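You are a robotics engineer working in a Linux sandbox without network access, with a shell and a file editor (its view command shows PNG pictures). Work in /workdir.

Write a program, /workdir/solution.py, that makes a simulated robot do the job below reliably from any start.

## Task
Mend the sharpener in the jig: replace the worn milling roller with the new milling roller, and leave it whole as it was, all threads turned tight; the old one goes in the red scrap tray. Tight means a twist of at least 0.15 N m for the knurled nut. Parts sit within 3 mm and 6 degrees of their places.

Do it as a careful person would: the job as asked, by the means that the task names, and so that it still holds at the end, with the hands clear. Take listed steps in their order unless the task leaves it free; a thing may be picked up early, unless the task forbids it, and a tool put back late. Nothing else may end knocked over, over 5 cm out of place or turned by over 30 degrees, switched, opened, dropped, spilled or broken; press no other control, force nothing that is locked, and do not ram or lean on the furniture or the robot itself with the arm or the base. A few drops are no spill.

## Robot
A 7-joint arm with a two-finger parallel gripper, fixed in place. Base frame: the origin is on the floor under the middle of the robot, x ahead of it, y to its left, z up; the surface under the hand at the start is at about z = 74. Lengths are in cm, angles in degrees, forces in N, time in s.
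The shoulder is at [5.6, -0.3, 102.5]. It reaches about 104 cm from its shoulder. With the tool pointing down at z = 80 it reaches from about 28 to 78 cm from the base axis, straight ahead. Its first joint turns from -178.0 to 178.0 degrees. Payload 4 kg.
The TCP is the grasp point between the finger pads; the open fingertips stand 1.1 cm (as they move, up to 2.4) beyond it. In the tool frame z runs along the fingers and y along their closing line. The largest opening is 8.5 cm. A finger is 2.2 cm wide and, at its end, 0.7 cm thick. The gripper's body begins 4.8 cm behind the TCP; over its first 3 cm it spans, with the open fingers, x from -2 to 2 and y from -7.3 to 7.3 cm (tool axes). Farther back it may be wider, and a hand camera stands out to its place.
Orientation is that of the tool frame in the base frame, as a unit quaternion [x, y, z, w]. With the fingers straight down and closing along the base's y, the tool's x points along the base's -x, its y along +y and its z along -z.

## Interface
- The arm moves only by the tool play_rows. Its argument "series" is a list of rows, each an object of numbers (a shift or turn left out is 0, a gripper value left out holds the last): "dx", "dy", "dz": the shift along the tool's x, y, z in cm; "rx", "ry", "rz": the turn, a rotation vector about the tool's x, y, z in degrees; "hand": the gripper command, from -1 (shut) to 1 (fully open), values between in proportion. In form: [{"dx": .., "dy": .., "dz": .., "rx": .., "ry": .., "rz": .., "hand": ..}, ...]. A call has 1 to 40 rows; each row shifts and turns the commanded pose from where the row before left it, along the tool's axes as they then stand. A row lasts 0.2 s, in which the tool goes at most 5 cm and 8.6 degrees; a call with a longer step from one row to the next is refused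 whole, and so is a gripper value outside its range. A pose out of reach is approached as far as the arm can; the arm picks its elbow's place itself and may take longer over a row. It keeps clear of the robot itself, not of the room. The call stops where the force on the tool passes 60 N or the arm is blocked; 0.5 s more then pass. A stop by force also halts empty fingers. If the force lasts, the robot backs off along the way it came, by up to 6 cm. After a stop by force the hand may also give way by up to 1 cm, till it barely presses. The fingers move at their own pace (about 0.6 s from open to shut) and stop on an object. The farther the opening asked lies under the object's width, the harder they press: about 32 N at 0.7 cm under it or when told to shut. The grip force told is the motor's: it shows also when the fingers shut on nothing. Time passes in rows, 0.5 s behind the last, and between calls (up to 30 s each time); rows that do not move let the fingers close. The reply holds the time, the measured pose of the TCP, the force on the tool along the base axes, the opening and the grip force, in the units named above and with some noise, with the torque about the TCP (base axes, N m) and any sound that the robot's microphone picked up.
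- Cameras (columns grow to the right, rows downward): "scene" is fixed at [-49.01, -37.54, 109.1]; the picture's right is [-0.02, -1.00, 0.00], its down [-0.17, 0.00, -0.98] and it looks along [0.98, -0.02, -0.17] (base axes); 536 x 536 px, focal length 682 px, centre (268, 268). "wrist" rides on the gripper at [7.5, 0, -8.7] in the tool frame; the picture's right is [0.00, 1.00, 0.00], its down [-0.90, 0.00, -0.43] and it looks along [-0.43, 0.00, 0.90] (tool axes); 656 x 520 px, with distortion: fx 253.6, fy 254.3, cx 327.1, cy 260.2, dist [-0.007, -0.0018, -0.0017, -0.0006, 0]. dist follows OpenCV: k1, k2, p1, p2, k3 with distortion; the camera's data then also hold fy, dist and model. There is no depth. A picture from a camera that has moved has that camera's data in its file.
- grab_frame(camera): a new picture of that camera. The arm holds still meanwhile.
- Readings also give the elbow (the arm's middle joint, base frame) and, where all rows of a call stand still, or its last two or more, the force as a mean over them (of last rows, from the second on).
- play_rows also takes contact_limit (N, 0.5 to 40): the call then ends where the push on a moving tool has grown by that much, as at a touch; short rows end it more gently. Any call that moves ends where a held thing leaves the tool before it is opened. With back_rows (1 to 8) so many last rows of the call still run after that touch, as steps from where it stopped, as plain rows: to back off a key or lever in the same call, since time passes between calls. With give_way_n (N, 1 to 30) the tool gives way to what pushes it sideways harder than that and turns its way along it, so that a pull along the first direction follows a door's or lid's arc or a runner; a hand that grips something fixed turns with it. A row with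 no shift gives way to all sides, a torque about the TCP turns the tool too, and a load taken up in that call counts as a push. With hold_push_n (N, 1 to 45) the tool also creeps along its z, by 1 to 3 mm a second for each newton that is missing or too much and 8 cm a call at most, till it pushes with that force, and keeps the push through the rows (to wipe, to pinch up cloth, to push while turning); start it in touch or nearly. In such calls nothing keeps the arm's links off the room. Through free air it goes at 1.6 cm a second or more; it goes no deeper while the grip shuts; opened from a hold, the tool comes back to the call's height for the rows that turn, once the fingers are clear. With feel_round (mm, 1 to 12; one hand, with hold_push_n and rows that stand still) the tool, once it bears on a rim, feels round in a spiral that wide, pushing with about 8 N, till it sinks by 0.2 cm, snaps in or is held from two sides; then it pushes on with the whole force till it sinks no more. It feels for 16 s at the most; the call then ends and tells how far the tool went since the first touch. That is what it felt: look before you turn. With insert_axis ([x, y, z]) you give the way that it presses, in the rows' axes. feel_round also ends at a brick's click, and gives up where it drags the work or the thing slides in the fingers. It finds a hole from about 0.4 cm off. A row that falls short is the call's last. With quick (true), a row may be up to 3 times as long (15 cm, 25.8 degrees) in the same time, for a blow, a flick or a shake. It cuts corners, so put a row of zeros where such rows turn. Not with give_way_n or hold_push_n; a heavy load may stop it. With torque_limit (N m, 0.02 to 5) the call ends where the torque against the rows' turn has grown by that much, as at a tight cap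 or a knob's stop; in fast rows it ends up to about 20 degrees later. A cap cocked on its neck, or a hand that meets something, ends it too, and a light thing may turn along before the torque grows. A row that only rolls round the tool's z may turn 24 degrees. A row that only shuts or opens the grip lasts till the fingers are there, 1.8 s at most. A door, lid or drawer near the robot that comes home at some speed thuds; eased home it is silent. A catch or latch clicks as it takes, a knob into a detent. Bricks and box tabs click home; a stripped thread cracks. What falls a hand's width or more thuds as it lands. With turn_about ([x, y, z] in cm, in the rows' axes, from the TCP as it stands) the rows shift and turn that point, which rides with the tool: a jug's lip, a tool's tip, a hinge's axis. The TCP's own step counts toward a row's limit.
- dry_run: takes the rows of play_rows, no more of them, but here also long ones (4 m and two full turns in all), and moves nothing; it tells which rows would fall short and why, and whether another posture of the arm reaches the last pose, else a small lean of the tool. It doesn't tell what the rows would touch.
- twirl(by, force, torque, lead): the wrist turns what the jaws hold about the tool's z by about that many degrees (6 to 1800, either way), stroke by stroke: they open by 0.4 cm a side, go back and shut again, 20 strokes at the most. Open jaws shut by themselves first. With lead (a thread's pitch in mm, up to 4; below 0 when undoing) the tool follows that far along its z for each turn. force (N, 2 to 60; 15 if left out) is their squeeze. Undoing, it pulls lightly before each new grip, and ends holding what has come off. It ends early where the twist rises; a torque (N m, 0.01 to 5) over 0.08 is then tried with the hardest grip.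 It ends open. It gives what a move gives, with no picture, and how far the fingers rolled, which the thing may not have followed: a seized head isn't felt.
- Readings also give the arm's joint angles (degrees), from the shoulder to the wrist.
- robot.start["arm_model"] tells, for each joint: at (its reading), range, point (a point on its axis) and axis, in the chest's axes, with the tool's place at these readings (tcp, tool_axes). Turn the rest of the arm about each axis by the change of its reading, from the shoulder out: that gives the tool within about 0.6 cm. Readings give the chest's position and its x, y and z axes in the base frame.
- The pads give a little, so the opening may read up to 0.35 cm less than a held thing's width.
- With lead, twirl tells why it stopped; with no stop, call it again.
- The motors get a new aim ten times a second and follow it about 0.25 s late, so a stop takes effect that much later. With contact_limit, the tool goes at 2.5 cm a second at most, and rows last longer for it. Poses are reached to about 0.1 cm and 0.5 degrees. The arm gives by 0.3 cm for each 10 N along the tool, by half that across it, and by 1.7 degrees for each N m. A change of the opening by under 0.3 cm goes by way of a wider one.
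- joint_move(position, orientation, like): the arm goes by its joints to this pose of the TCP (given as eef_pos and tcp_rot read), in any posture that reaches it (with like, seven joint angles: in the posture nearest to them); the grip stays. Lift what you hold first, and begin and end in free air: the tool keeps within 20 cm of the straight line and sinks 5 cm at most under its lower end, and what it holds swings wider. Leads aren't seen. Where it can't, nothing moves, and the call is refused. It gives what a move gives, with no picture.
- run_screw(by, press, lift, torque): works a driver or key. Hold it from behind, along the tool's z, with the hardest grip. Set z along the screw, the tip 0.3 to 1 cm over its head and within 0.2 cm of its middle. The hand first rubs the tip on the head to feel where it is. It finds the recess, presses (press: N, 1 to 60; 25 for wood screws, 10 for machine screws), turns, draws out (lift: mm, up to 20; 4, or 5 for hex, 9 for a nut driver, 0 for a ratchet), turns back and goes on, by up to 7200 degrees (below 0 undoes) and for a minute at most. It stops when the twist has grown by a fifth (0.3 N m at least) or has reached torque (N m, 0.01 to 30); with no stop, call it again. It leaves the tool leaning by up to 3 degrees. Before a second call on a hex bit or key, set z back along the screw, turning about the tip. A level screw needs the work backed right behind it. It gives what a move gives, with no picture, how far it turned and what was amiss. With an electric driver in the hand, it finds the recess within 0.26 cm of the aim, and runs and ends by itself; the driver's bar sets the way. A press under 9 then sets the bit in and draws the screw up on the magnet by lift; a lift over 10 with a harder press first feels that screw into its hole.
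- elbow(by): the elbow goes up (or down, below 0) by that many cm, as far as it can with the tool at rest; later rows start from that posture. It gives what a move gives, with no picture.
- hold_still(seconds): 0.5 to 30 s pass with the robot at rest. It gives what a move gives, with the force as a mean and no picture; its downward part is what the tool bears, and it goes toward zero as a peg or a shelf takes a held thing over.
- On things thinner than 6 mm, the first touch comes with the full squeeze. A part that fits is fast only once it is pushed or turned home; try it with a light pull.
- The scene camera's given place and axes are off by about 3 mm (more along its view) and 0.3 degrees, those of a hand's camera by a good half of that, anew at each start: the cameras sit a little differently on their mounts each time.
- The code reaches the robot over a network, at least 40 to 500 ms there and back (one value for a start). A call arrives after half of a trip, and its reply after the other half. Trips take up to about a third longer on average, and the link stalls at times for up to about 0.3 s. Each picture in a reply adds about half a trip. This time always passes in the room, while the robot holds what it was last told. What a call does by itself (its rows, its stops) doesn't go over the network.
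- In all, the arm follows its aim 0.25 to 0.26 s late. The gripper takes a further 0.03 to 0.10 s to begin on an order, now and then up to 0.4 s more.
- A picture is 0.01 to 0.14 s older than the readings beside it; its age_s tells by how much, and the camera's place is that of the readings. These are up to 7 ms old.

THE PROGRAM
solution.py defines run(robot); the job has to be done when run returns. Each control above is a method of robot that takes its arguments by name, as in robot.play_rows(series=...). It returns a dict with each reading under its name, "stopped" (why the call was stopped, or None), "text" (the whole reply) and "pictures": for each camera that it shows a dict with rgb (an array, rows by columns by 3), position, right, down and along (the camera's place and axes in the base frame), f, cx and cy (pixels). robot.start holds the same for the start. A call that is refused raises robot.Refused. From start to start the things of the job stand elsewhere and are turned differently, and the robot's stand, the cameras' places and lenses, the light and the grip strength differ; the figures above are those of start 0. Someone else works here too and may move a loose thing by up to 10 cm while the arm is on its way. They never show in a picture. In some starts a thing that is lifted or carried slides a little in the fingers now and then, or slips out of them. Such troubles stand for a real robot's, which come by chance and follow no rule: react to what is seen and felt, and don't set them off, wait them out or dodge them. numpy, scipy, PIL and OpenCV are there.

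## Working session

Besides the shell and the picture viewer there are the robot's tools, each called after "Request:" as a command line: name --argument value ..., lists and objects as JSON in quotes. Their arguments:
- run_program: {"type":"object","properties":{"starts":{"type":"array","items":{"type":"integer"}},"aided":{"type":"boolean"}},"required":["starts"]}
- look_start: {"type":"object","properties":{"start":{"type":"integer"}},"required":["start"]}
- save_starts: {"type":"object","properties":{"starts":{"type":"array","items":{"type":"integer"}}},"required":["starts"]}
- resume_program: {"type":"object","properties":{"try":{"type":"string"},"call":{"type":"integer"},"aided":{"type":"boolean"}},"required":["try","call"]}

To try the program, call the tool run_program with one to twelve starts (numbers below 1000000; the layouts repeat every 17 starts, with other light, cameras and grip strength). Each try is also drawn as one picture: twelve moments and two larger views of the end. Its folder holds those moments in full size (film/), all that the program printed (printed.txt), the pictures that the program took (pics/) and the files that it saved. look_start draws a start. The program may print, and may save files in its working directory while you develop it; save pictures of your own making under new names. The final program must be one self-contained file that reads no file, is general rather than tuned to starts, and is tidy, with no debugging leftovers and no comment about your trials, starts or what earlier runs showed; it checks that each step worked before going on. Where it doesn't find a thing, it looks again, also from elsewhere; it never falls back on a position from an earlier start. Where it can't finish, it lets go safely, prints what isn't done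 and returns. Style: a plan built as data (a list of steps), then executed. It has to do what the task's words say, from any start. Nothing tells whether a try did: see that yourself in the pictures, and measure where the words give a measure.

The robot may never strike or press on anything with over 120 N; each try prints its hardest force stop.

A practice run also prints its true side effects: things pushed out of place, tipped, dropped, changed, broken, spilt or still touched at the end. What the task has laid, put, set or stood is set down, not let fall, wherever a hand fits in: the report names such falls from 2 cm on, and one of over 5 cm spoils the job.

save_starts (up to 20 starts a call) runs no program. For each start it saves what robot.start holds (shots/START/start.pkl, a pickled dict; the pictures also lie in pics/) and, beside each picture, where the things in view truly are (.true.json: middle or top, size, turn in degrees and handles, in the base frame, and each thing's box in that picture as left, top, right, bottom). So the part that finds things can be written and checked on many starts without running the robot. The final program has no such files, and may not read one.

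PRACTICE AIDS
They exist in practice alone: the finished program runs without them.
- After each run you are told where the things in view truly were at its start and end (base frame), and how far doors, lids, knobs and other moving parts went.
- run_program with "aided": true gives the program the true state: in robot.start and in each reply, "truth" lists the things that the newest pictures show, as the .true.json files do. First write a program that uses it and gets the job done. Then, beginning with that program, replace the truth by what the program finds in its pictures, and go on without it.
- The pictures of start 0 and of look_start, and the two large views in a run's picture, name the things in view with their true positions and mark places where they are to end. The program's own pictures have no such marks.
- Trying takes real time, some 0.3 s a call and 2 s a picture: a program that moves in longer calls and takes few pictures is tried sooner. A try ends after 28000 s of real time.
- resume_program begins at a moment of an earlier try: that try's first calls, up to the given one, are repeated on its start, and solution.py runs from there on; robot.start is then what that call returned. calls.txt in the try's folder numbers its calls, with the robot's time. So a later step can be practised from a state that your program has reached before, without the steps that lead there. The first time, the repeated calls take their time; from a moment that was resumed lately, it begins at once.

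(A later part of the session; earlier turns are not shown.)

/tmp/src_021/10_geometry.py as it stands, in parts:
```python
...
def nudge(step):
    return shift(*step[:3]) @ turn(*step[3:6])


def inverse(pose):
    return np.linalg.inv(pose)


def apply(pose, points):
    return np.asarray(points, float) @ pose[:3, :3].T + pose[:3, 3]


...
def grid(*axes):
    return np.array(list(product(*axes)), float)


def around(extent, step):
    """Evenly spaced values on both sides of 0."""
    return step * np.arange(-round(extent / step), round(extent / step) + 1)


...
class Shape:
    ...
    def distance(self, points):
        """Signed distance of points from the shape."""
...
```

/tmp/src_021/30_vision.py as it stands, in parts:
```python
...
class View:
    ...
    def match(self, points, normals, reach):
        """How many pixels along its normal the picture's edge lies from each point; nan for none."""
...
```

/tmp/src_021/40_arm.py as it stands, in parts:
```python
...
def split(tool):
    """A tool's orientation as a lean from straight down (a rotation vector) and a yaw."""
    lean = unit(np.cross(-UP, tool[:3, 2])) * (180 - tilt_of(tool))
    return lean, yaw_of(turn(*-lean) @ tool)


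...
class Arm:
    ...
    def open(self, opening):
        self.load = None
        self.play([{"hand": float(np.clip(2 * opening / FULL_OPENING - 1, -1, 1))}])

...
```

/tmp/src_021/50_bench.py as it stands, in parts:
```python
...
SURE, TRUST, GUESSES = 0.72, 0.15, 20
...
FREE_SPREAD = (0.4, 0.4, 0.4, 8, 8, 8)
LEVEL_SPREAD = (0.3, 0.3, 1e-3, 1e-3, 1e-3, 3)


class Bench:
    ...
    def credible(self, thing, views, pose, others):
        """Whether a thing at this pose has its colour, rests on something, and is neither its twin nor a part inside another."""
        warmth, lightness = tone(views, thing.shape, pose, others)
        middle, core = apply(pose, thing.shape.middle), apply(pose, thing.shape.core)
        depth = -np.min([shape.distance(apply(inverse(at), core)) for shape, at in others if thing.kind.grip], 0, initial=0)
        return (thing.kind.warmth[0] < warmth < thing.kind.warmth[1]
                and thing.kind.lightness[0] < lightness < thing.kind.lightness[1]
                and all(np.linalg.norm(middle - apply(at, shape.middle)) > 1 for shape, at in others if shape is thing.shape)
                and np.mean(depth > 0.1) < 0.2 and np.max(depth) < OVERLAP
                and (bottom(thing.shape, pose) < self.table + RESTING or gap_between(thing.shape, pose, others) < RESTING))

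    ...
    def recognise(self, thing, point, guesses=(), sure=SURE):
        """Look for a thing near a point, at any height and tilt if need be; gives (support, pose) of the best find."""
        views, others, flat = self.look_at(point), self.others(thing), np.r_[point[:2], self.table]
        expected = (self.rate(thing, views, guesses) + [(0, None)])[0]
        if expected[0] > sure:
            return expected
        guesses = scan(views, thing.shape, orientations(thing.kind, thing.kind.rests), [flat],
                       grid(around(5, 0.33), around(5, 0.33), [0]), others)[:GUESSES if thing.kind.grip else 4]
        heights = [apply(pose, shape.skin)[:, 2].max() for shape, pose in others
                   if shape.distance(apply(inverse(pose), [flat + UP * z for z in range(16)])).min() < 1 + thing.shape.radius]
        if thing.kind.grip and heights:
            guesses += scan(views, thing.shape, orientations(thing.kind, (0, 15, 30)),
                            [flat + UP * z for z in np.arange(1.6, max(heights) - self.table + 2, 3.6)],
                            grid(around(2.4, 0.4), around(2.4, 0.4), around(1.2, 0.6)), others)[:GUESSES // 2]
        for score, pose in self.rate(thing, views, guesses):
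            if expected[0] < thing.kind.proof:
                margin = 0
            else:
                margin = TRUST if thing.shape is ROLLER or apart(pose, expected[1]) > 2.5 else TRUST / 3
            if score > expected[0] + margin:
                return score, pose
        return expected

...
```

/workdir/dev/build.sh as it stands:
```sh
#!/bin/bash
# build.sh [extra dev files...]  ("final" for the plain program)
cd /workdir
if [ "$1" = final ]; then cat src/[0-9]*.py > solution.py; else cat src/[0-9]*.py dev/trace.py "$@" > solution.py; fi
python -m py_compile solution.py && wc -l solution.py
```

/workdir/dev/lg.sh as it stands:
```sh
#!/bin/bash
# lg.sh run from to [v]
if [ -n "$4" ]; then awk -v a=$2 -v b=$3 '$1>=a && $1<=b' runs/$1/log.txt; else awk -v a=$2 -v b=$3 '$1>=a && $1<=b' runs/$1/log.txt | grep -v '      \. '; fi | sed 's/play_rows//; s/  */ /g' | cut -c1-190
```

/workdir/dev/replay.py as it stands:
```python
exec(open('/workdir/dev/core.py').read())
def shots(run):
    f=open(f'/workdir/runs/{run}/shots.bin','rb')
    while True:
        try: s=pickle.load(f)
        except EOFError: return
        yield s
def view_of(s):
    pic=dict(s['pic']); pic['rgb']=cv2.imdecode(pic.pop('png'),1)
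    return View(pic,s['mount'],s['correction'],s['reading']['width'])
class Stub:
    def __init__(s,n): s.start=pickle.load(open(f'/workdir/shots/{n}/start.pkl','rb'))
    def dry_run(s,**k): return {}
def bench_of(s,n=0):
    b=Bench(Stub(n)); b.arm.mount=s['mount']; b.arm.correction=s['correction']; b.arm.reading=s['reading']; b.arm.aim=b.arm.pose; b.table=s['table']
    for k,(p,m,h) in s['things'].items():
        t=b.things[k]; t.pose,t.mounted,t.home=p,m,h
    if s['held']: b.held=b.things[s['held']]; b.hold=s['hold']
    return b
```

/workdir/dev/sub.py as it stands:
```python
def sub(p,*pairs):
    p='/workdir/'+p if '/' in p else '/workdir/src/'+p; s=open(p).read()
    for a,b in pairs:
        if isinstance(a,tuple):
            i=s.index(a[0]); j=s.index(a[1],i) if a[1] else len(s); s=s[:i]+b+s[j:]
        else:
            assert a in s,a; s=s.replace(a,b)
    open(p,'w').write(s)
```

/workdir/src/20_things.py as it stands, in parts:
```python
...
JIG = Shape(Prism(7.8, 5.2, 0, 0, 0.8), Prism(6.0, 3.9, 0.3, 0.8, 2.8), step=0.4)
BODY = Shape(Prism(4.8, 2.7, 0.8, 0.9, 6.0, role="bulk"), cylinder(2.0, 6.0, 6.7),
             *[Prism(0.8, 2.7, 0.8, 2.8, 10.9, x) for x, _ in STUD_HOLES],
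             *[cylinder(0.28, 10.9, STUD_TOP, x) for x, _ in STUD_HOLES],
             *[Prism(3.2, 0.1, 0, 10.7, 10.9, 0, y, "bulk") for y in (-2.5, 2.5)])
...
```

```bash
cd /workdir; grep -h "scrap tray" runs/021_start21/log.txt | cut -c1-170; cat dev/t14.py; sed -n 20,40p dev/core.py
```

```text
  24   57.3   SEARCH scrap tray [ 39.64 -52.34  81.56]
  26   59.2    rate scrap tray 1 views 10 guesses [0.69 0.69 0.69 0.68] [ 29.75 -70.8   74.01] t0.0 y45.1 tone [0.81 0.08] 
  30   73.5     rate scrap tray 2 views 1 guesses [0.54] [ 29.81 -70.78  74.01] t0.0 y46.2 tone [0.69 0.15] 
  30   73.5     rate scrap tray 2 views 4 guesses [0.5  0.5  0.49 0.34] [ 29.79 -70.91  74.01] t0.0 y42.4 tone [0.69 0.16] 
  30   73.5    recognise scrap tray 0.54 [ 29.81 -70.78  74.01] t0.0 y46.2  cpu 1.7
  32   77.7    rate scrap tray 1 views 10 guesses [0.68 0.68 0.68 0.68] [ 29.68 -70.87  74.01] t0.0 y44.8 tone [0.8  0.11] 
  36   92.2     rate scrap tray 2 views 1 guesses [0.51] [ 39.03 -53.32  74.01] t0.0 y44.7 tone [0.41 0.43] 
  36   92.2     rate scrap tray 2 views 4 guesses [0.5  0.49 0.33] [ 39.95 -52.44  74.01] t0.0 y44.8 tone [0.38 0.49] 
  36   92.2    recognise scrap tray 0.51 [ 39.03 -53.32  74.01] t0.0 y44.7  cpu 2.3
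  40  100.3     rate scrap tray 2 views 1 guesses []
  40  100.3     rate scrap tray 2 views 4 guesses [0.39 0.36 0.3  0.3 ] [ 40.06 -52.57  74.01] t0.0 y45.1 tone [0.4  0.43] 
  40  100.3    recognise scrap tray 0.39 [ 40.06 -52.57  74.01] t0.0 y45.1  cpu 2.1
  42  105.0    rate scrap tray 1 views 10 guesses []
  44  114.2    rate scrap tray 1 views 10 guesses [0.67 0.67 0.67 0.67] [ 29.78 -70.84  74.01] t0.0 y45.0 tone [0.7  0.18] 
  46  124.2    rate scrap tray 1 views 10 guesses []
 255  616.5    rate scrap tray 2 views 1 guesses [0.49] [ 29.81 -70.85  74.01] t0.0 y46.9 tone [0.68 0.16] 
 255  616.5    rate scrap tray 2 views 4 guesses [0.5  0.49 0.48 0.48] [ 29.79 -70.9   74.01] t0.0 y42.6 tone [0.68 0.16] 
 255  616.5   recognise scrap tray 0.50 [ 29.79 -70.9   74.01] t0.0 y42.6  cpu 2.0
 255  616.5   SEARCH scrap tray [ 29.81 -70.78  75.36]
 257  621.3    rate scrap tray 1 views 10 guesses [0.66 0.65 0.65 0.65] [ 29.76 -70.88  74.01] t0.0 y45.0 tone [0.72 0.15] 
 261  635.3     rate scrap tray 2 views 1 guesses [0.59] [ 29.97 -70.91  74.01] t0.0 y44.9 tone [0.69 0.15] 
 261  635.3     rate scrap tray 2 views 4 guesses [0.5  0.5  0.5  0.29] [ 29.79 -70.89  74.01] t0.0 y47.3 tone [0.68 0.16] 
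 261  635.3    recognise scrap tray 0.59 [ 29.97 -70.91  74.01] t0.0 y44.9  cpu 1.9
 263  640.5    rate scrap tray 1 views 10 guesses [0.68 0.67 0.67 0.67] [ 29.81 -70.85  74.01] t0.0 y44.5 tone [0.8  0.11] 
 265  650.4    rate scrap tray 1 views 10 guesses [0.68 0.68 0.68 0.68] [ 29.7  -70.76  74.01] t0.0 y44.8 tone [0.79 0.11] 
 267  660.5    rate scrap tray 1 views 10 guesses [0.59 0.59 0.59 0.46] [ 29.87 -70.79  74.01] t0.0 y45.0 tone [0.7  0.26] 
 269  671.8    rate scrap tray 1 views 10 guesses [0.54] [ 29.76 -70.77  74.01] t0.0 y46.8 tone [0.81 0.09] 
 273  687.7    rate scrap tray 2 views 1 guesses [0.59] [ 29.97 -70.91  74.01] t0.0 y44.9 tone [0.7  0.15] 
 273  687.7    rate scrap tray 2 views 4 guesses [0.75 0.48 0.47 0.3 ] [ 29.75 -70.7   74.01] t0.0 y44.9 tone [0.68 0.16] 
 273  687.7   recognise scrap tray 0.75 [ 29.75 -70.7   74.01] t0.0 y44.9  cpu 1.7
 302  750.1    rate scrap tray 2 views 1 guesses [0.76] [ 29.75 -70.7   74.01] t0.0 y44.9 tone [0.68 0.16] 
 302  750.1   recognise scrap tray 0.76 [ 29.75 -70.7   74.01] t0.0 y44.9  cpu 0.3
 631 1484.7    rate scrap tray 2 views 1 guesses [0.77] [ 29.76 -70.7   74.01] t0.0 y44.9 tone [0.68 0.16] 
 631 1484.7   recognise scrap tray 0.77 [ 29.76 -70.7   74.01] t0.0 y44.9  cpu 0.3
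exec(open('/workdir/dev/replay.py').read())
ims=[]
for a in sys.argv[1:]:
    run,n,name=a.split(':'); run='020_start'+run; n=int(n); name={'n':'new roller','w':'worn roller','1':'first nut','2':'second nut'}[name]; last=[]
    for s in shots(run):
        if s['cam']=='wrist': last=(last+[s])[-2:]
        if s['n']==n: break
    b=bench_of(s,int(run.split('start')[1])); th=b.things[name]; views=[view_of(x) for x in last]; b.look_at=lambda p:views
    mid=(views[0].tool[:3,3]+3*views[0].tool[:3,0]+views[1].tool[:3,3]+3*views[1].tool[:3,0])/2
    own=np.linalg.norm((mid-th.middle)[:2])<2
    old=b.rate
    def rate(*a):
        r=old(*a); print('   ',[('%.2f'%x,'t%.0f'%tilt_of(q),apply(q,th.shape.middle).round(1).tolist()) for x,q in r[:4]]); return r
    b.rate=rate; print(th.middle,tilt_of(th.pose))
    sc,p=b.recognise(th,th.middle if own else mid,[th.pose] if own else []); o=b.others(th)
    print(a,'%.2f'%sc,apply(inverse(b.jig.pose)@p,th.shape.middle),tilt_of(p),[len(v.edges(th.shape,p,o)[0]) for v in views],[len(v.edges(th.shape,p)[0]) for v in views])
    ims+=[draw(v,[(th.shape,p)],o,centre=apply(p,th.shape.middle),half=50,s=3,text=a) for v in views]
sheet(ims,6)
    if hand:
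        p,_=view.fingers.edges(apply(inverse(view.tool),view.camera[:3,3]))
        for u in view.project(apply(view.tool,p)): dot(u,(255,255,0))
    cv2.putText(im,text,(4,14),0,0.5,(0,255,255),1,cv2.LINE_AA)
    return im
def sheet(ims,cols,out='/tmp/a.png'):
    ims=list(ims)+[np.zeros_like(ims[0])]*(-len(ims)%cols)
    cv2.imwrite(out,np.vstack([np.hstack(ims[i:i+cols]) for i in range(0,len(ims),cols)]))
```

```bash
cd /workdir; python - <<'E'
exec(open('/workdir/dev/sub.py').read())
sub('50_bench.py',
("""                       grid(around(5, 0.33), around(5, 0.33), [0]), others)[:GUESSES if thing.kind.grip else 4]
""","""                       grid(around(5, 0.33), around(5, 0.33), [0]), others)[:GUESSES]
        if not thing.kind.grip:
            guesses[3:] = [guesses[0] @ nudge(step) for step in JITTER]
"""),
("LEVEL_SPREAD = (0.3, 0.3, 1e-3, 1e-3, 1e-3, 3)\n","LEVEL_SPREAD = (0.3, 0.3, 1e-3, 1e-3, 1e-3, 3)\nJITTER = grid((-0.15, 0.15), (-0.15, 0.15), [0], [0], [0], (-2, 0, 2))\n"),
("""        depth = -np.min([shape.distance(apply(inverse(at), core)) for shape, at in others if thing.kind.grip], 0, initial=0)
""","""        solids = [(shape, at) for shape, at in others if thing.kind.grip or shape in (JIG, BODY)]
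        depth = -np.min([shape.distance(apply(inverse(at), core)) for shape, at in solids], 0, initial=0)
"""),
("and is neither its twin nor a part inside another.","and is neither its twin nor inside another."))
E
cat > dev/t22.py <<'E'
exec(open('/workdir/dev/replay.py').read())
import re
for run in sys.argv[1:]:
    want={}
    for l in open(f'/workdir/runs/{run}/log.txt'):
        m=re.match(r'\s*(\d+)\s+\S+\s+recognise (scrap tray) (\S+) \[(.*?)\]',l)
        if m: want[int(m[1])]=(m[2],m[3],np.array(m[4].split(),float))
    last=[]; out=[]
    for s in shots(run):
        if s['cam']=='wrist': last=(last+[s])[-2:]
        if s['n'] in want:
            name,old,p=want[s['n']]; b=bench_of(s,int(run.split('start')[1])%17); th=b.things[name]; views=[view_of(x) for x in last]; b.look_at=lambda p:views
            t0=time.time(); sc,q=b.recognise(th,p,[])
            out.append('%s->%.2f %s %.1fs'%(old,sc,None if q is None else apply(inverse(b.jig.pose),q[:3,3])[:2].round(1),time.time()-t0))
    print(run,' | '.join(out),flush=True)
E
(python dev/t22.py 021_start{17,18,19,20,21,22} >/tmp/o1 2>&1 & python dev/t22.py 021_start{23,24,25,26,27,28} >/tmp/o2 2>&1; wait); cat /tmp/o1 /tmp/o2
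```

```text
021_start17 0.67->0.67 [20.  6.] 1.4s | 0.68->0.68 [20.  6.] 1.5s | 0.69->0.69 [20.  6.] 1.5s | 0.69->0.69 [20.  6.] 1.5s
021_start18 0.72->0.72 [20.   5.9] 1.5s | 0.73->0.73 [20.   5.9] 1.5s | 0.73->0.73 [20.   5.9] 1.5s | 0.73->0.73 [20.  6.] 1.5s
021_start19 0.75->0.75 [20.  6.] 1.4s | 0.73->0.73 [20.  6.] 1.8s | 0.75->0.75 [20.  6.] 1.6s | 0.75->0.75 [20.  6.] 1.8s
021_start20 0.73->0.73 [20.   5.9] 1.5s | 0.72->0.72 [20.   5.9] 1.5s | 0.73->0.73 [20.   5.9] 1.5s | 0.74->0.74 [20.   5.9] 1.6s
021_start21 0.54->0.76 [20.  6.] 1.6s | 0.51->0.00 None 2.2s | 0.39->0.00 None 2.1s | 0.50->0.75 [20.  6.] 1.9s | 0.59->0.76 [20.  6.] 1.8s | 0.75->0.75 [20.  6.] 1.8s | 0.76->0.76 [20.  6.] 1.7s | 0.77->0.77 [20.  6.] 1.7s
021_start22 0.69->0.69 [20.  6.] 1.5s | 0.67->0.67 [20.  6.] 1.6s | 0.70->0.70 [20.  6.] 1.6s | 0.70->0.70 [20.  6.] 1.6s
021_start23 0.60->0.68 [20.   5.9] 1.8s | 0.58->0.62 [20.  6.] 1.7s | 0.60->0.65 [20.  6.] 1.7s | 0.68->0.68 [20.   5.9] 1.6s
021_start24 0.80->0.80 [20.  6.] 1.5s | 0.78->0.78 [20.   6.1] 1.6s | 0.78->0.78 [20.  6.] 1.6s | 0.79->0.79 [20.   6.1] 1.6s
021_start25 0.74->0.74 [20.  6.] 1.7s | 0.72->0.72 [20.  6.] 1.7s | 0.60->0.63 [20.1  6. ] 1.7s | 0.63->0.64 [20.   6.1] 1.6s
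021_start26 0.75->0.75 [20.   5.9] 1.4s | 0.74->0.74 [20.  6.] 1.7s | 0.78->0.78 [20.  6.] 1.6s | 0.76->0.76 [20.  6.] 1.6s
021_start27 0.74->0.74 [20.  6.] 1.9s | 0.75->0.75 [20.  6.] 1.8s | 0.76->0.76 [20.   6.1] 1.6s | 0.74->0.75 [20.  6.] 2.0s
021_start28 0.77->0.77 [20.   5.9] 1.5s | 0.75->0.75 [20.   5.9] 2.2s | 0.75->0.75 [20.   5.9] 1.8s | 0.74->0.74 [20.   5.9] 1.6s
```

```bash
cd /workdir; dev/build.sh dev/stress.py; cp -r src /tmp/src_022; df -h /workdir | tail -1
```

```text
1693 solution.py
/dev/vda        252G  6.5G   75G   8% /
```

Request:
run_program --starts '[0,1,2,3,4,6,8,11,13,14,15,16]' --aided true

```text
start 0: the program ran to its end; ended at 1163 s after 574 calls; force stops 0; side effects: none; picture: runs/022_start0/film.png
truly, at the start (base frame, cm): new milling roller middle [18.8, -51.5, 78.3], turned -140.0 degrees; ring gear middle [39.6, -38.2, 85.3], turned -135.0 degrees; sharpener top middle [39.6, -38.2, 87.0], turned -135.0 degrees; knurled nut middle [42.4, -35.3, 88.3], turned -135.0 degrees; knurled nut middle [36.8, -41.0, 88.3], turned -135.0 degrees; worn milling roller middle [38.8, -37.4, 83.6], turned -135.0 degrees; red scrap tray top [29.7, -56.6, 74.4], turned -135.0 degrees; sharpener body middle [39.6, -38.2, 81.5], turned -135.0 degrees; roller holder middle [18.8, -51.5, 75.6], turned -140.0 degrees
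truly, at the end (base frame, cm): new milling roller middle [38.8, -37.3, 83.6], turned -107.0 degrees; ring gear middle [39.6, -38.1, 85.3], turned -135.0 degrees; sharpener top middle [39.5, -38.1, 87.0], turned -135.0 degrees; knurled nut middle [42.4, -35.3, 88.9], turned -9.0 degrees; knurled nut middle [36.8, -41.0, 88.9], turned 9.0 degrees; worn milling roller middle [29.7, -56.6, 77.3], turned -120.0 degrees; red scrap tray top [29.7, -56.6, 74.4], turned -135.0 degrees; scrap tray middle [29.7, -56.6, 75.4], turned -135.0 degrees; roller holder middle [18.8, -51.4, 75.6], turned -140.0 degrees; sharpener body middle [39.6, -38.1, 81.5], turned -135.0 degrees; leaflet middle [63.2, -68.1, 87.3], turned -141.0 degrees
DROP first nut [-12.  -3.   7.]
DROP worn roller [ 2. -0. 15.]
DROP ring gear [-28.  -9.   3.]
put on the ring gear: the ring gear is no longer where it was
The sharpener is mended.

start 1: the program ran to its end; ended at 1191 s after 470 calls; force stops 0; side effects: sm worn was dropped, not set down; picture: runs/022_start1/film.png
truly, at the start (base frame, cm): new milling roller middle [23.8, -54.3, 78.3], turned -102.0 degrees; ring gear middle [43.1, -41.7, 85.3], turned -135.0 degrees; sharpener top middle [43.1, -41.7, 87.0], turned -135.0 degrees; knurled nut middle [46.0, -38.9, 88.3], turned -135.0 degrees; knurled nut middle [40.3, -44.5, 88.3], turned -135.0 degrees; worn milling roller middle [42.4, -40.9, 83.6], turned -135.0 degrees; red scrap tray top [33.2, -60.1, 74.4], turned -135.0 degrees; sharpener body middle [43.1, -41.7, 81.5], turned -135.0 degrees
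truly, at the end (base frame, cm): new milling roller middle [23.8, -54.3, 78.3], turned -102.0 degrees; ring gear middle [54.3, -30.4, 74.4], turned -135.0 degrees; sharpener top middle [43.2, -19.5, 75.3], turned -137.0 degrees; knurled nut middle [55.7, -17.6, 75.2], turned 28.0 degrees; knurled nut middle [61.4, -20.4, 75.2], turned 24.0 degrees; worn milling roller middle [39.7, -46.5, 79.6], turned -116.0 degrees; red scrap tray top [33.2, -60.1, 74.4], turned -135.0 degrees; sharpener body middle [43.1, -41.7, 81.5], turned -135.0 degrees; scrap tray middle [33.2, -60.1, 75.4], turned -135.0 degrees; roller holder middle [23.8, -54.3, 75.6], turned -102.0 degrees; leaflet middle [72.5, -56.3, 87.3], turned -147.0 degrees
DROP second nut [-19.  -2.   3.]
DROP top [-11.  -7.   6.]
DROP top [-16. -16.   1.]
DROP worn roller [ 6.  1. 15.]
put the worn roller in the tray: the worn roller can't be got at where it lies
put the worn roller in the tray: the worn roller can't be got at where it lies
put the worn roller in the tray: the worn roller can't be got at where it lies
put the worn roller in the tray: the worn roller can't be got at where it lies
put the worn roller in the tray: the worn roller can't be got at where it lies
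put the worn roller in the tray: the worn roller can't be got at where it lies
put the worn roller in the tray: the worn roller can't be got at where it lies
Not done: put the worn roller in the tray; put in the new roller; put on the ring gear; put on the top; screw on the second nut; screw on the first nut; see that the worn roller is still in the tray

start 2: the program ran to its end; ended at 1002 s after 477 calls; force stops 0; side effects: sm worn was dropped, not set down; picture: runs/022_start2/film.png
truly, at the start (base frame, cm): new milling roller middle [24.7, -48.4, 78.3], turned -110.0 degrees; ring gear middle [43.1, -48.8, 85.3], turned -135.0 degrees; sharpener top middle [43.1, -48.8, 87.0], turned -135.0 degrees; knurled nut middle [46.0, -46.0, 88.3], turned -135.0 degrees; knurled nut middle [40.3, -51.6, 88.3], turned -135.0 degrees; worn milling roller middle [42.4, -48.0, 83.6], turned -135.0 degrees; red scrap tray top [33.2, -67.2, 74.4], turned -135.0 degrees; roller holder middle [24.7, -48.4, 75.6], turned -110.0 degrees
truly, at the end (base frame, cm): new milling roller middle [24.7, -48.4, 78.3], turned -110.0 degrees; ring gear middle [49.6, -36.6, 74.4], turned -132.0 degrees; sharpener top middle [47.3, -30.2, 75.3], turned -134.0 degrees; knurled nut middle [60.1, -28.8, 75.2], turned 49.0 degrees; knurled nut middle [57.3, -39.8, 75.2], turned -177.0 degrees; worn milling roller middle [36.8, -57.7, 74.7], turned 155.0 degrees; sharpener body middle [43.1, -48.8, 81.5], turned -134.0 degrees; scrap tray middle [33.0, -67.5, 75.4], turned -134.0 degrees; roller holder middle [24.7, -48.4, 75.6], turned -110.0 degrees; leaflet middle [64.4, -74.0, 87.3], turned -132.0 degrees
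DROP first nut [-11.  -3.  10.]
DROP second nut [-12.  -1.   6.]
DROP ring gear [-13.  -4.   7.]
DROP worn roller [8. 2. 8.]
put the worn roller in the tray: the worn roller is no longer where it was
put the worn roller in the tray: the worn roller is no longer where it was
put the worn roller in the tray: the fingers didn't close on the part
put the worn roller in the tray: the worn roller is no longer where it was
put the worn roller in the tray: the worn roller is no longer where it was
put the worn roller in the tray: the fingers didn't close on the part
put the worn roller in the tray: the fingers didn't close on the part
Not done: put the worn roller in the tray; put in the new roller; put on the ring gear; put on the top; screw on the second nut; screw on the first nut; see that the worn roller is still in the tray

start 3: the program ran to its end; ended at 1298 s after 569 calls; force stops 0; side effects: none; picture: runs/022_start3/film.png
truly, at the start (base frame, cm): new milling roller middle [11.3, -47.1, 78.3], turned -135.0 degrees; ring gear middle [32.5, -45.2, 85.3], turned -135.0 degrees; sharpener top middle [32.5, -45.2, 87.0], turned -135.0 degrees; knurled nut middle [35.4, -42.4, 88.3], turned -135.0 degrees; knurled nut middle [29.7, -48.1, 88.3], turned -135.0 degrees; worn milling roller middle [31.8, -44.5, 83.6], turned -135.0 degrees; red scrap tray top [22.6, -63.6, 74.4], turned -135.0 degrees; sharpener body middle [32.5, -45.2, 81.5], turned -135.0 degrees; roller holder middle [11.3, -47.1, 75.6], turned -135.0 degrees
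truly, at the end (base frame, cm): new milling roller middle [31.8, -44.5, 83.6], turned -114.0 degrees; ring gear middle [32.5, -45.2, 85.3], turned -135.0 degrees; sharpener top middle [32.5, -45.2, 87.0], turned -135.0 degrees; knurled nut middle [35.3, -42.3, 88.9], turned -19.0 degrees; knurled nut middle [29.7, -48.0, 88.9], turned -3.0 degrees; worn milling roller middle [22.7, -63.5, 77.3], turned -150.0 degrees; red scrap tray top [22.6, -63.6, 74.4], turned -135.0 degrees; scrap tray middle [22.6, -63.6, 75.4], turned -135.0 degrees; sharpener body middle [32.5, -45.2, 81.5], turned -135.0 degrees; roller holder middle [11.3, -47.1, 75.6], turned -135.0 degrees; leaflet middle [56.1, -52.0, 87.3], turned -135.0 degrees
DROP top [-11.  -7.   6.]
DROP ring gear [-0. -0. 16.]
DROP first nut [-9. -2. 12.]
DROP first nut [-9. -2. 13.]
The sharpener is mended.

start 4: the program ran to its end; ended at 2519 s after 983 calls; force stops 0; side effects: none; picture: runs/022_start4/film.png
truly, at the start (base frame, cm): new milling roller middle [22.7, -56.8, 78.3], turned -100.0 degrees; ring gear middle [39.6, -52.3, 85.3], turned -135.0 degrees; sharpener top middle [39.6, -52.3, 87.0], turned -135.0 degrees; knurled nut middle [42.4, -49.5, 88.3], turned -135.0 degrees; knurled nut middle [36.8, -55.1, 88.3], turned -135.0 degrees; worn milling roller middle [38.8, -51.5, 83.6], turned -135.0 degrees; red scrap tray top [29.7, -70.7, 74.4], turned -135.0 degrees
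truly, at the end (base frame, cm): 
DROP first nut [-12.  -3.   5.]
DROP second nut [ 1. -0. 16.]
DROP top [-1. -1. 15.]
DROP top [-16. -10.   4.]
take off the top: the top doesn't stay on the table
take off the top: the top doesn't stay on the table
take off the top: the top doesn't stay on the table
take off the top: the top doesn't stay on the table
take off the top: the top doesn't stay on the table
take off the top: the top doesn't stay on the table
Not done: take off the top; take off the ring gear; find the worn roller; put the worn roller in the tray; put in the new roller; put on the ring gear; put on the top; screw on the second nut; screw on the first nut; see that the worn roller is still in the tray

start 6: the program ran to its end; ended at 1099 s after 513 calls; force stops 0; side effects: none; picture: runs/022_start6/film.png
truly, at the start (base frame, cm): new milling roller middle [32.2, -56.9, 78.3], turned -170.0 degrees; ring gear middle [50.2, -48.8, 85.3], turned -135.0 degrees; sharpener top middle [50.2, -48.8, 87.0], turned -135.0 degrees; knurled nut middle [53.0, -46.0, 88.3], turned -135.0 degrees; knurled nut middle [47.4, -51.6, 88.3], turned -135.0 degrees; worn milling roller middle [49.4, -48.0, 83.6], turned -135.0 degrees; red scrap tray top [40.3, -67.2, 74.4], turned -135.0 degrees
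truly, at the end (base frame, cm): new milling roller middle [49.4, -48.0, 83.6], turned -133.0 degrees; ring gear middle [50.3, -48.8, 85.3], turned -135.0 degrees; sharpener top middle [50.3, -48.8, 87.0], turned -135.0 degrees; knurled nut middle [53.1, -46.0, 88.9], turned 13.0 degrees; knurled nut middle [47.4, -51.6, 88.9], turned 15.0 degrees; worn milling roller middle [40.3, -67.2, 77.3], turned -150.0 degrees; red scrap tray top [40.3, -67.2, 74.4], turned -135.0 degrees; roller holder middle [32.2, -56.9, 75.6], turned -170.0 degrees; scrap tray middle [40.3, -67.2, 75.4], turned -135.0 degrees; sharpener body middle [50.3, -48.8, 81.5], turned -135.0 degrees; leaflet middle [70.1, -77.1, 87.3], turned -141.0 degrees
DROP first nut [-12.  -3.  10.]
DROP ring gear [-13.  -4.   4.]
DROP second nut [ 4.  0. 16.]
The sharpener is mended.

start 8: the program ran to its end; ended at 901 s after 299 calls; force stops 0; side effects: none; picture: runs/022_start8/film.png
truly, at the start (base frame, cm): new milling roller middle [17.6, -52.5, 78.3], turned -133.0 degrees; ring gear middle [36.1, -55.9, 85.3], turned -135.0 degrees; sharpener top middle [36.1, -55.9, 87.0], turned -135.0 degrees; knurled nut middle [38.9, -53.0, 88.3], turned -135.0 degrees; knurled nut middle [33.2, -58.7, 88.3], turned -135.0 degrees; worn milling roller middle [35.3, -55.1, 83.6], turned -135.0 degrees; red scrap tray top [26.2, -74.2, 74.4], turned -135.0 degrees; roller holder middle [17.6, -52.5, 75.6], turned -133.0 degrees
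truly, at the end (base frame, cm): new milling roller middle [17.6, -52.5, 78.3], turned -133.0 degrees; ring gear middle [39.1, -42.0, 75.3], turned -173.0 degrees; sharpener top middle [40.3, -36.3, 75.3], turned -137.0 degrees; knurled nut middle [42.0, -46.1, 75.2], turned 24.0 degrees; knurled nut middle [52.9, -35.9, 75.2], turned 34.0 degrees; worn milling roller middle [35.2, -55.1, 83.6], turned -135.0 degrees; red scrap tray top [26.2, -74.2, 74.4], turned -135.0 degrees; pointed pencil middle [90.3, -28.3, 77.5], turned 135.0 degrees; pointed pencil middle [92.8, -26.3, 77.4], turned -45.0 degrees
DROP first nut [-11.  -3.   6.]
DROP ring gear [-6. -2. 15.]
take off the ring gear: the ring gear is nowhere to be seen
take off the ring gear: the ring gear is nowhere to be seen
Not done: take off the ring gear; find the worn roller; put the worn roller in the tray; put in the new roller; put on the ring gear; put on the top; screw on the second nut; screw on the first nut; see that the worn roller is still in the tray

start 11: the program ran to its end; ended at 1158 s after 550 calls; force stops 0; side effects: none; picture: runs/022_start11/film.png
truly, at the start (base frame, cm): new milling roller middle [25.2, -47.2, 78.3], turned -106.0 degrees; ring gear middle [39.6, -45.3, 85.3], turned -135.0 degrees; sharpener top middle [39.6, -45.3, 87.0], turned -135.0 degrees; knurled nut middle [42.4, -42.4, 88.3], turned -135.0 degrees; knurled nut middle [36.8, -48.1, 88.3], turned -135.0 degrees; worn milling roller middle [38.8, -44.5, 83.6], turned -135.0 degrees; red scrap tray top [29.7, -63.6, 74.4], turned -135.0 degrees; sharpener body middle [39.6, -45.3, 81.5], turned -135.0 degrees; roller holder middle [25.2, -47.2, 75.6], turned -106.0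 degrees
truly, at the end (base frame, cm): new milling roller middle [38.9, -44.4, 83.6], turned -89.0 degrees; ring gear middle [39.6, -45.3, 85.3], turned -135.0 degrees; sharpener top middle [39.6, -45.3, 87.0], turned -135.0 degrees; knurled nut middle [42.5, -42.4, 88.9], turned 16.0 degrees; knurled nut middle [36.8, -48.1, 88.9], turned -4.0 degrees; worn milling roller middle [29.8, -63.5, 77.3], turned -149.0 degrees; red scrap tray top [29.7, -63.6, 74.4], turned -135.0 degrees; scrap tray middle [29.7, -63.6, 75.4], turned -135.0 degrees; sharpener body middle [39.6, -45.2, 81.5], turned -135.0 degrees; roller holder middle [25.2, -47.2, 75.6], turned -106.0 degrees; leaflet middle [65.4, -57.2, 87.3], turned -143.0 degrees
DROP first nut [-24.  -7.   3.]
DROP top [-13. -10.   3.]
DROP ring gear [-12.  -0.  10.]
DROP second nut [-12.  -1.   7.]
The sharpener is mended.

start 13: the program ran to its end; ended at 805 s after 375 calls; force stops 0; side effects: none; picture: runs/022_start13/film.png
truly, at the start (base frame, cm): new milling roller middle [31.8, -53.4, 78.3], turned -125.0 degrees; ring gear middle [46.7, -52.3, 85.3], turned -135.0 degrees; sharpener top middle [46.7, -52.3, 87.0], turned -135.0 degrees; knurled nut middle [49.5, -49.5, 88.3], turned -135.0 degrees; knurled nut middle [43.8, -55.2, 88.3], turned -135.0 degrees; worn milling roller middle [45.9, -51.5, 83.6], turned -135.0 degrees; red scrap tray top [36.8, -70.7, 74.4], turned -135.0 degrees; sharpener body middle [46.7, -52.3, 81.5], turned -135.0 degrees
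truly, at the end (base frame, cm): new milling roller middle [31.8, -53.4, 78.3], turned -125.0 degrees; ring gear middle [57.9, -40.9, 74.4], turned -135.0 degrees; sharpener top middle [50.9, -33.9, 75.3], turned -135.0 degrees; knurled nut middle [59.4, -28.2, 75.2], turned 21.0 degrees; knurled nut middle [63.5, -32.4, 75.2], turned 32.0 degrees; worn milling roller middle [45.0, -63.8, 74.7], turned -71.0 degrees; red scrap tray top [36.8, -70.7, 74.4], turned -135.0 degrees; sharpener body middle [46.6, -52.3, 81.5], turned -135.0 degrees; roller holder middle [31.8, -53.4, 75.6], turned -125.0 degrees; scrap tray middle [36.8, -70.7, 75.4], turned -135.0 degrees; leaflet middle [66.8, -74.9, 87.3], turned -134.0 degrees
DROP worn roller [9. 2. 7.]
put the worn roller in the tray: the part slipped out of the fingers
put the worn roller in the tray: the worn roller can't be got at where it lies
put the worn roller in the tray: the worn roller can't be got at where it lies
put the worn roller in the tray: the worn roller can't be got at where it lies
put the worn roller in the tray: the worn roller can't be got at where it lies
put the worn roller in the tray: the worn roller can't be got at where it lies
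put the worn roller in the tray: the worn roller can't be got at where it lies
Not done: put the worn roller in the tray; put in the new roller; put on the ring gear; put on the top; screw on the second nut; screw on the first nut; see that the worn roller is still in the tray

start 14: the program ran to its end; ended at 2370 s after 976 calls; force stops 0; side effects: none; picture: runs/022_start14/film.png
truly, at the start (base frame, cm): new milling roller middle [34.8, -36.4, 78.3], turned -160.0 degrees; ring gear middle [50.2, -41.7, 85.3], turned -135.0 degrees; sharpener top middle [50.2, -41.7, 87.0], turned -135.0 degrees; knurled nut middle [53.0, -38.9, 88.3], turned -135.0 degrees; knurled nut middle [47.4, -44.5, 88.3], turned -135.0 degrees; worn milling roller middle [49.4, -40.9, 83.6], turned -135.0 degrees; red scrap tray top [40.3, -60.1, 74.4], turned -135.0 degrees; roller holder middle [34.8, -36.4, 75.6], turned -160.0 degrees; sharpener body middle [50.2, -41.7, 81.5], turned -135.0 degrees
truly, at the end (base frame, cm): new milling roller middle [34.8, -36.4, 78.3], turned -160.0 degrees; ring gear middle [50.2, -41.8, 85.3], turned -135.0 degrees; sharpener top middle [62.9, -31.7, 75.3], turned -89.0 degrees; knurled nut middle [62.9, -17.6, 75.2], turned 18.0 degrees; knurled nut middle [67.1, -21.8, 75.2], turned 34.0 degrees; worn milling roller middle [49.4, -41.0, 83.6], turned -135.0 degrees; red scrap tray top [40.3, -60.1, 74.4], turned -135.0 degrees; sharpener body middle [50.2, -41.7, 81.5], turned -135.0 degrees; leaflet middle [79.3, -58.3, 87.3], turned -143.0 degrees; roller holder middle [34.8, -36.4, 75.6], turned -160.0 degrees; scrap tray middle [40.3, -60.1, 75.4], turned -135.0 degrees
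DROP top [-8. -5. 15.]
DROP top [-16.  -2.   4.]
take off the top: the top doesn't stay on the table
take off the top: the top doesn't stay on the table
take off the top: the top doesn't stay on the table
take off the top: the top doesn't stay on the table
take off the top: the top doesn't stay on the table
take off the top: the top doesn't stay on the table
Not done: take off the top; take off the ring gear; find the worn roller; put the worn roller in the tray; put in the new roller; put on the ring gear; put on the top; screw on the second nut; screw on the first nut; see that the worn roller is still in the tray

start 15: the program ran to its end; ended at 1226 s after 561 calls; force stops 0; side effects: none; picture: runs/022_start15/film.png
truly, at the start (base frame, cm): new milling roller middle [19.5, -54.9, 78.3], turned -146.0 degrees; ring gear middle [36.1, -55.9, 85.3], turned -135.0 degrees; sharpener top middle [36.1, -55.9, 87.0], turned -135.0 degrees; knurled nut middle [38.9, -53.0, 88.3], turned -135.0 degrees; knurled nut middle [33.2, -58.7, 88.3], turned -135.0 degrees; worn milling roller middle [35.3, -55.1, 83.6], turned -135.0 degrees; red scrap tray top [26.2, -74.2, 74.4], turned -135.0 degrees
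truly, at the end (base frame, cm): new milling roller middle [35.3, -55.0, 83.6], turned -140.0 degrees; ring gear middle [36.1, -55.8, 85.3], turned -135.0 degrees; sharpener top middle [36.0, -55.8, 87.0], turned -135.0 degrees; knurled nut middle [38.9, -53.0, 88.9], turned -63.0 degrees; knurled nut middle [33.2, -58.6, 88.9], turned 3.0 degrees; worn milling roller middle [26.0, -74.4, 77.3], turned -150.0 degrees; red scrap tray top [26.2, -74.2, 74.4], turned -135.0 degrees; sharpener body middle [36.1, -55.8, 81.5], turned -135.0 degrees; scrap tray middle [26.2, -74.2, 75.4], turned -135.0 degrees; roller holder middle [19.5, -54.9, 75.6], turned -146.0 degrees; leaflet middle [57.4, -80.9, 87.3], turned -116.0 degrees
DROP ring gear [-4.  0. 15.]
DROP ring gear [-14.  -0.   4.]
DROP worn roller [20.  6.  2.]
put on the top: the top is no longer where it was
DROP top [ 0. -0. 16.]
The sharpener is mended.

start 16: the program ran to its end; ended at 1238 s after 590 calls; force stops 0; side effects: none; picture: runs/022_start16/film.png
truly, at the start (base frame, cm): new milling roller middle [23.5, -54.7, 78.3], turned -129.0 degrees; ring gear middle [43.1, -55.9, 85.3], turned -135.0 degrees; sharpener top middle [43.1, -55.9, 87.0], turned -135.0 degrees; knurled nut middle [46.0, -53.0, 88.3], turned -135.0 degrees; knurled nut middle [40.3, -58.7, 88.3], turned -135.0 degrees; worn milling roller middle [42.4, -55.1, 83.6], turned -135.0 degrees; red scrap tray top [33.2, -74.2, 74.4], turned -135.0 degrees
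truly, at the end (base frame, cm): new milling roller middle [42.4, -55.0, 83.6], turned -113.0 degrees; ring gear middle [43.1, -55.8, 85.3], turned -135.0 degrees; sharpener top middle [43.2, -55.8, 87.0], turned -135.0 degrees; knurled nut middle [46.0, -53.0, 88.9], turned 31.0 degrees; knurled nut middle [40.3, -58.6, 88.9], turned 6.0 degrees; worn milling roller middle [35.6, -69.3, 77.3], turned -123.0 degrees; red scrap tray top [33.2, -74.2, 74.4], turned -135.0 degrees; sharpener body middle [43.2, -55.8, 81.5], turned -135.0 degrees; scrap tray middle [33.2, -74.2, 75.4], turned -135.0 degrees; roller holder middle [23.5, -54.7, 75.6], turned -129.0 degrees; leaflet middle [51.7, -79.0, 87.3], turned -135.0 degrees
DROP worn roller [15.  4.  4.]
DROP top [-10.  -7.  13.]
screw on the first nut: the first nut is no longer where it was
screw on the first nut: the part slipped out of the fingers
DROP first nut [-10.  -3.   7.]
The sharpener is mended.
```

```bash
cd /workdir; for s in 4 14; do n=$(grep "DROP top" runs/022_start$s/log.txt | tail -1 | awk '{print $1}'); echo "--- $s"; dev/lg.sh 022_start$s $n $((n+65)) | grep -v -E "push|rate " | cut -c1-170 | head -24; done
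```

```text
--- 4
 332 824.9 DROP top at [-15.98 -9.99 4.03]
 334 827.0 !! put Trouble('dropped')
 334 827.0 ===== take off the top
 343 843.2 recognise top 0.87 [ 43.8 -33.94 76.6 ] t180.0 y-132.2 cpu 0.2
 343 843.2 plan top t180 8 goals t0 None cpu 1.4
 343 843.2 plan top t90 1 goals t0 None cpu 2.0
 343 843.2 plan top t90 1 goals t0 None cpu 2.0
 343 843.2 plan top t90 1 goals t0 None cpu 2.0
 343 843.2 plan top t90 1 goals t0 None cpu 2.0
 343 843.2 plan top t90 1 goals t0 None cpu 1.6
 343 843.2 plan top t90 1 goals t0 None cpu 1.6
 343 843.2 plan top t90 1 goals t0 None cpu 1.6
 343 843.2 plan top t90 1 goals t0 None cpu 1.6
 343 843.2 plan top t180 0 goals None cpu 0.0
 344 843.2 plan top t180 8 goals t180 [ 42.97 -34.86 76.62] lean 60 twist 119 cpu 0.0
 344 843.2 PICK top
 356 886.9 PUT top [ 31.13 -40.99 76.6 ] t180.0 y-148.5
 358 897.9 grip top moved [-0.01 -0.01 -0. ] tip 0.1 support 0.82 ERR [-0.03 -0.02 0.01] true tilt 179 dyaw -0.5
 371 918.9 recognise top 0.86 [ 31.21 -41.01 76.6 ] t180.0 y-148.5 ERR [ 0.01 -0.01 0. ] true tilt 180 dyaw -0.5 cpu 0.2
 371 918.9 plan top t180 8 goals t0 None cpu 2.5
 371 918.9 plan top t90 1 goals t0 None cpu 2.3
 371 918.9 plan top t90 1 goals t0 None cpu 2.0
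 371 918.9 plan top t90 1 goals t0 None cpu 1.9
 371 918.9 plan top t90 1 goals t0 None cpu 2.3
--- 14
 300 744.3 DROP top at [-16.04 -1.97 3.99]
 302 746.5 !! put Trouble('dropped')
 302 746.5 ===== take off the top
 311 762.3 recognise top 0.84 [ 60.12 -28.92 76.61] t180.0 y-118.1 ERR [ 0.02 -0.02 0.01] true tilt 180 dyaw -0.1 cpu 0.2
 311 762.3 plan top t180 8 goals t0 None cpu 1.6
 311 762.3 plan top t90 1 goals t0 None cpu 1.3
 311 762.3 plan top t90 1 goals t0 None cpu 0.9
 311 762.3 plan top t90 1 goals t0 None cpu 1.1
 311 762.3 plan top t90 1 goals t0 None cpu 1.2
 311 762.3 plan top t90 1 goals t0 None cpu 1.1
 311 762.3 plan top t90 1 goals t0 None cpu 1.0
 311 762.3 plan top t90 1 goals t0 None cpu 0.8
 311 762.3 plan top t90 1 goals t0 None cpu 0.8
 311 762.3 plan top t90 1 goals t0 None cpu 1.8
 311 762.3 plan top t90 1 goals t0 None cpu 1.7
 311 762.3 plan top t90 1 goals t0 None cpu 1.6
 311 762.3 plan top t90 1 goals t0 None cpu 1.6
 311 762.3 plan top t90 1 goals t0 None cpu 1.5
 311 762.3 plan top t90 1 goals t0 None cpu 1.6
 311 762.3 plan top t90 1 goals t0 None cpu 1.0
 311 762.3 plan top t90 1 goals t0 None cpu 1.0
 311 762.3 plan top t180 0 goals None cpu 0.0
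 312 762.3 plan top t180 16 goals t180 [ 60.6 -28.03 76.93] lean 45 twist -110 cpu 0.1
 312 762.3 PICK top
```

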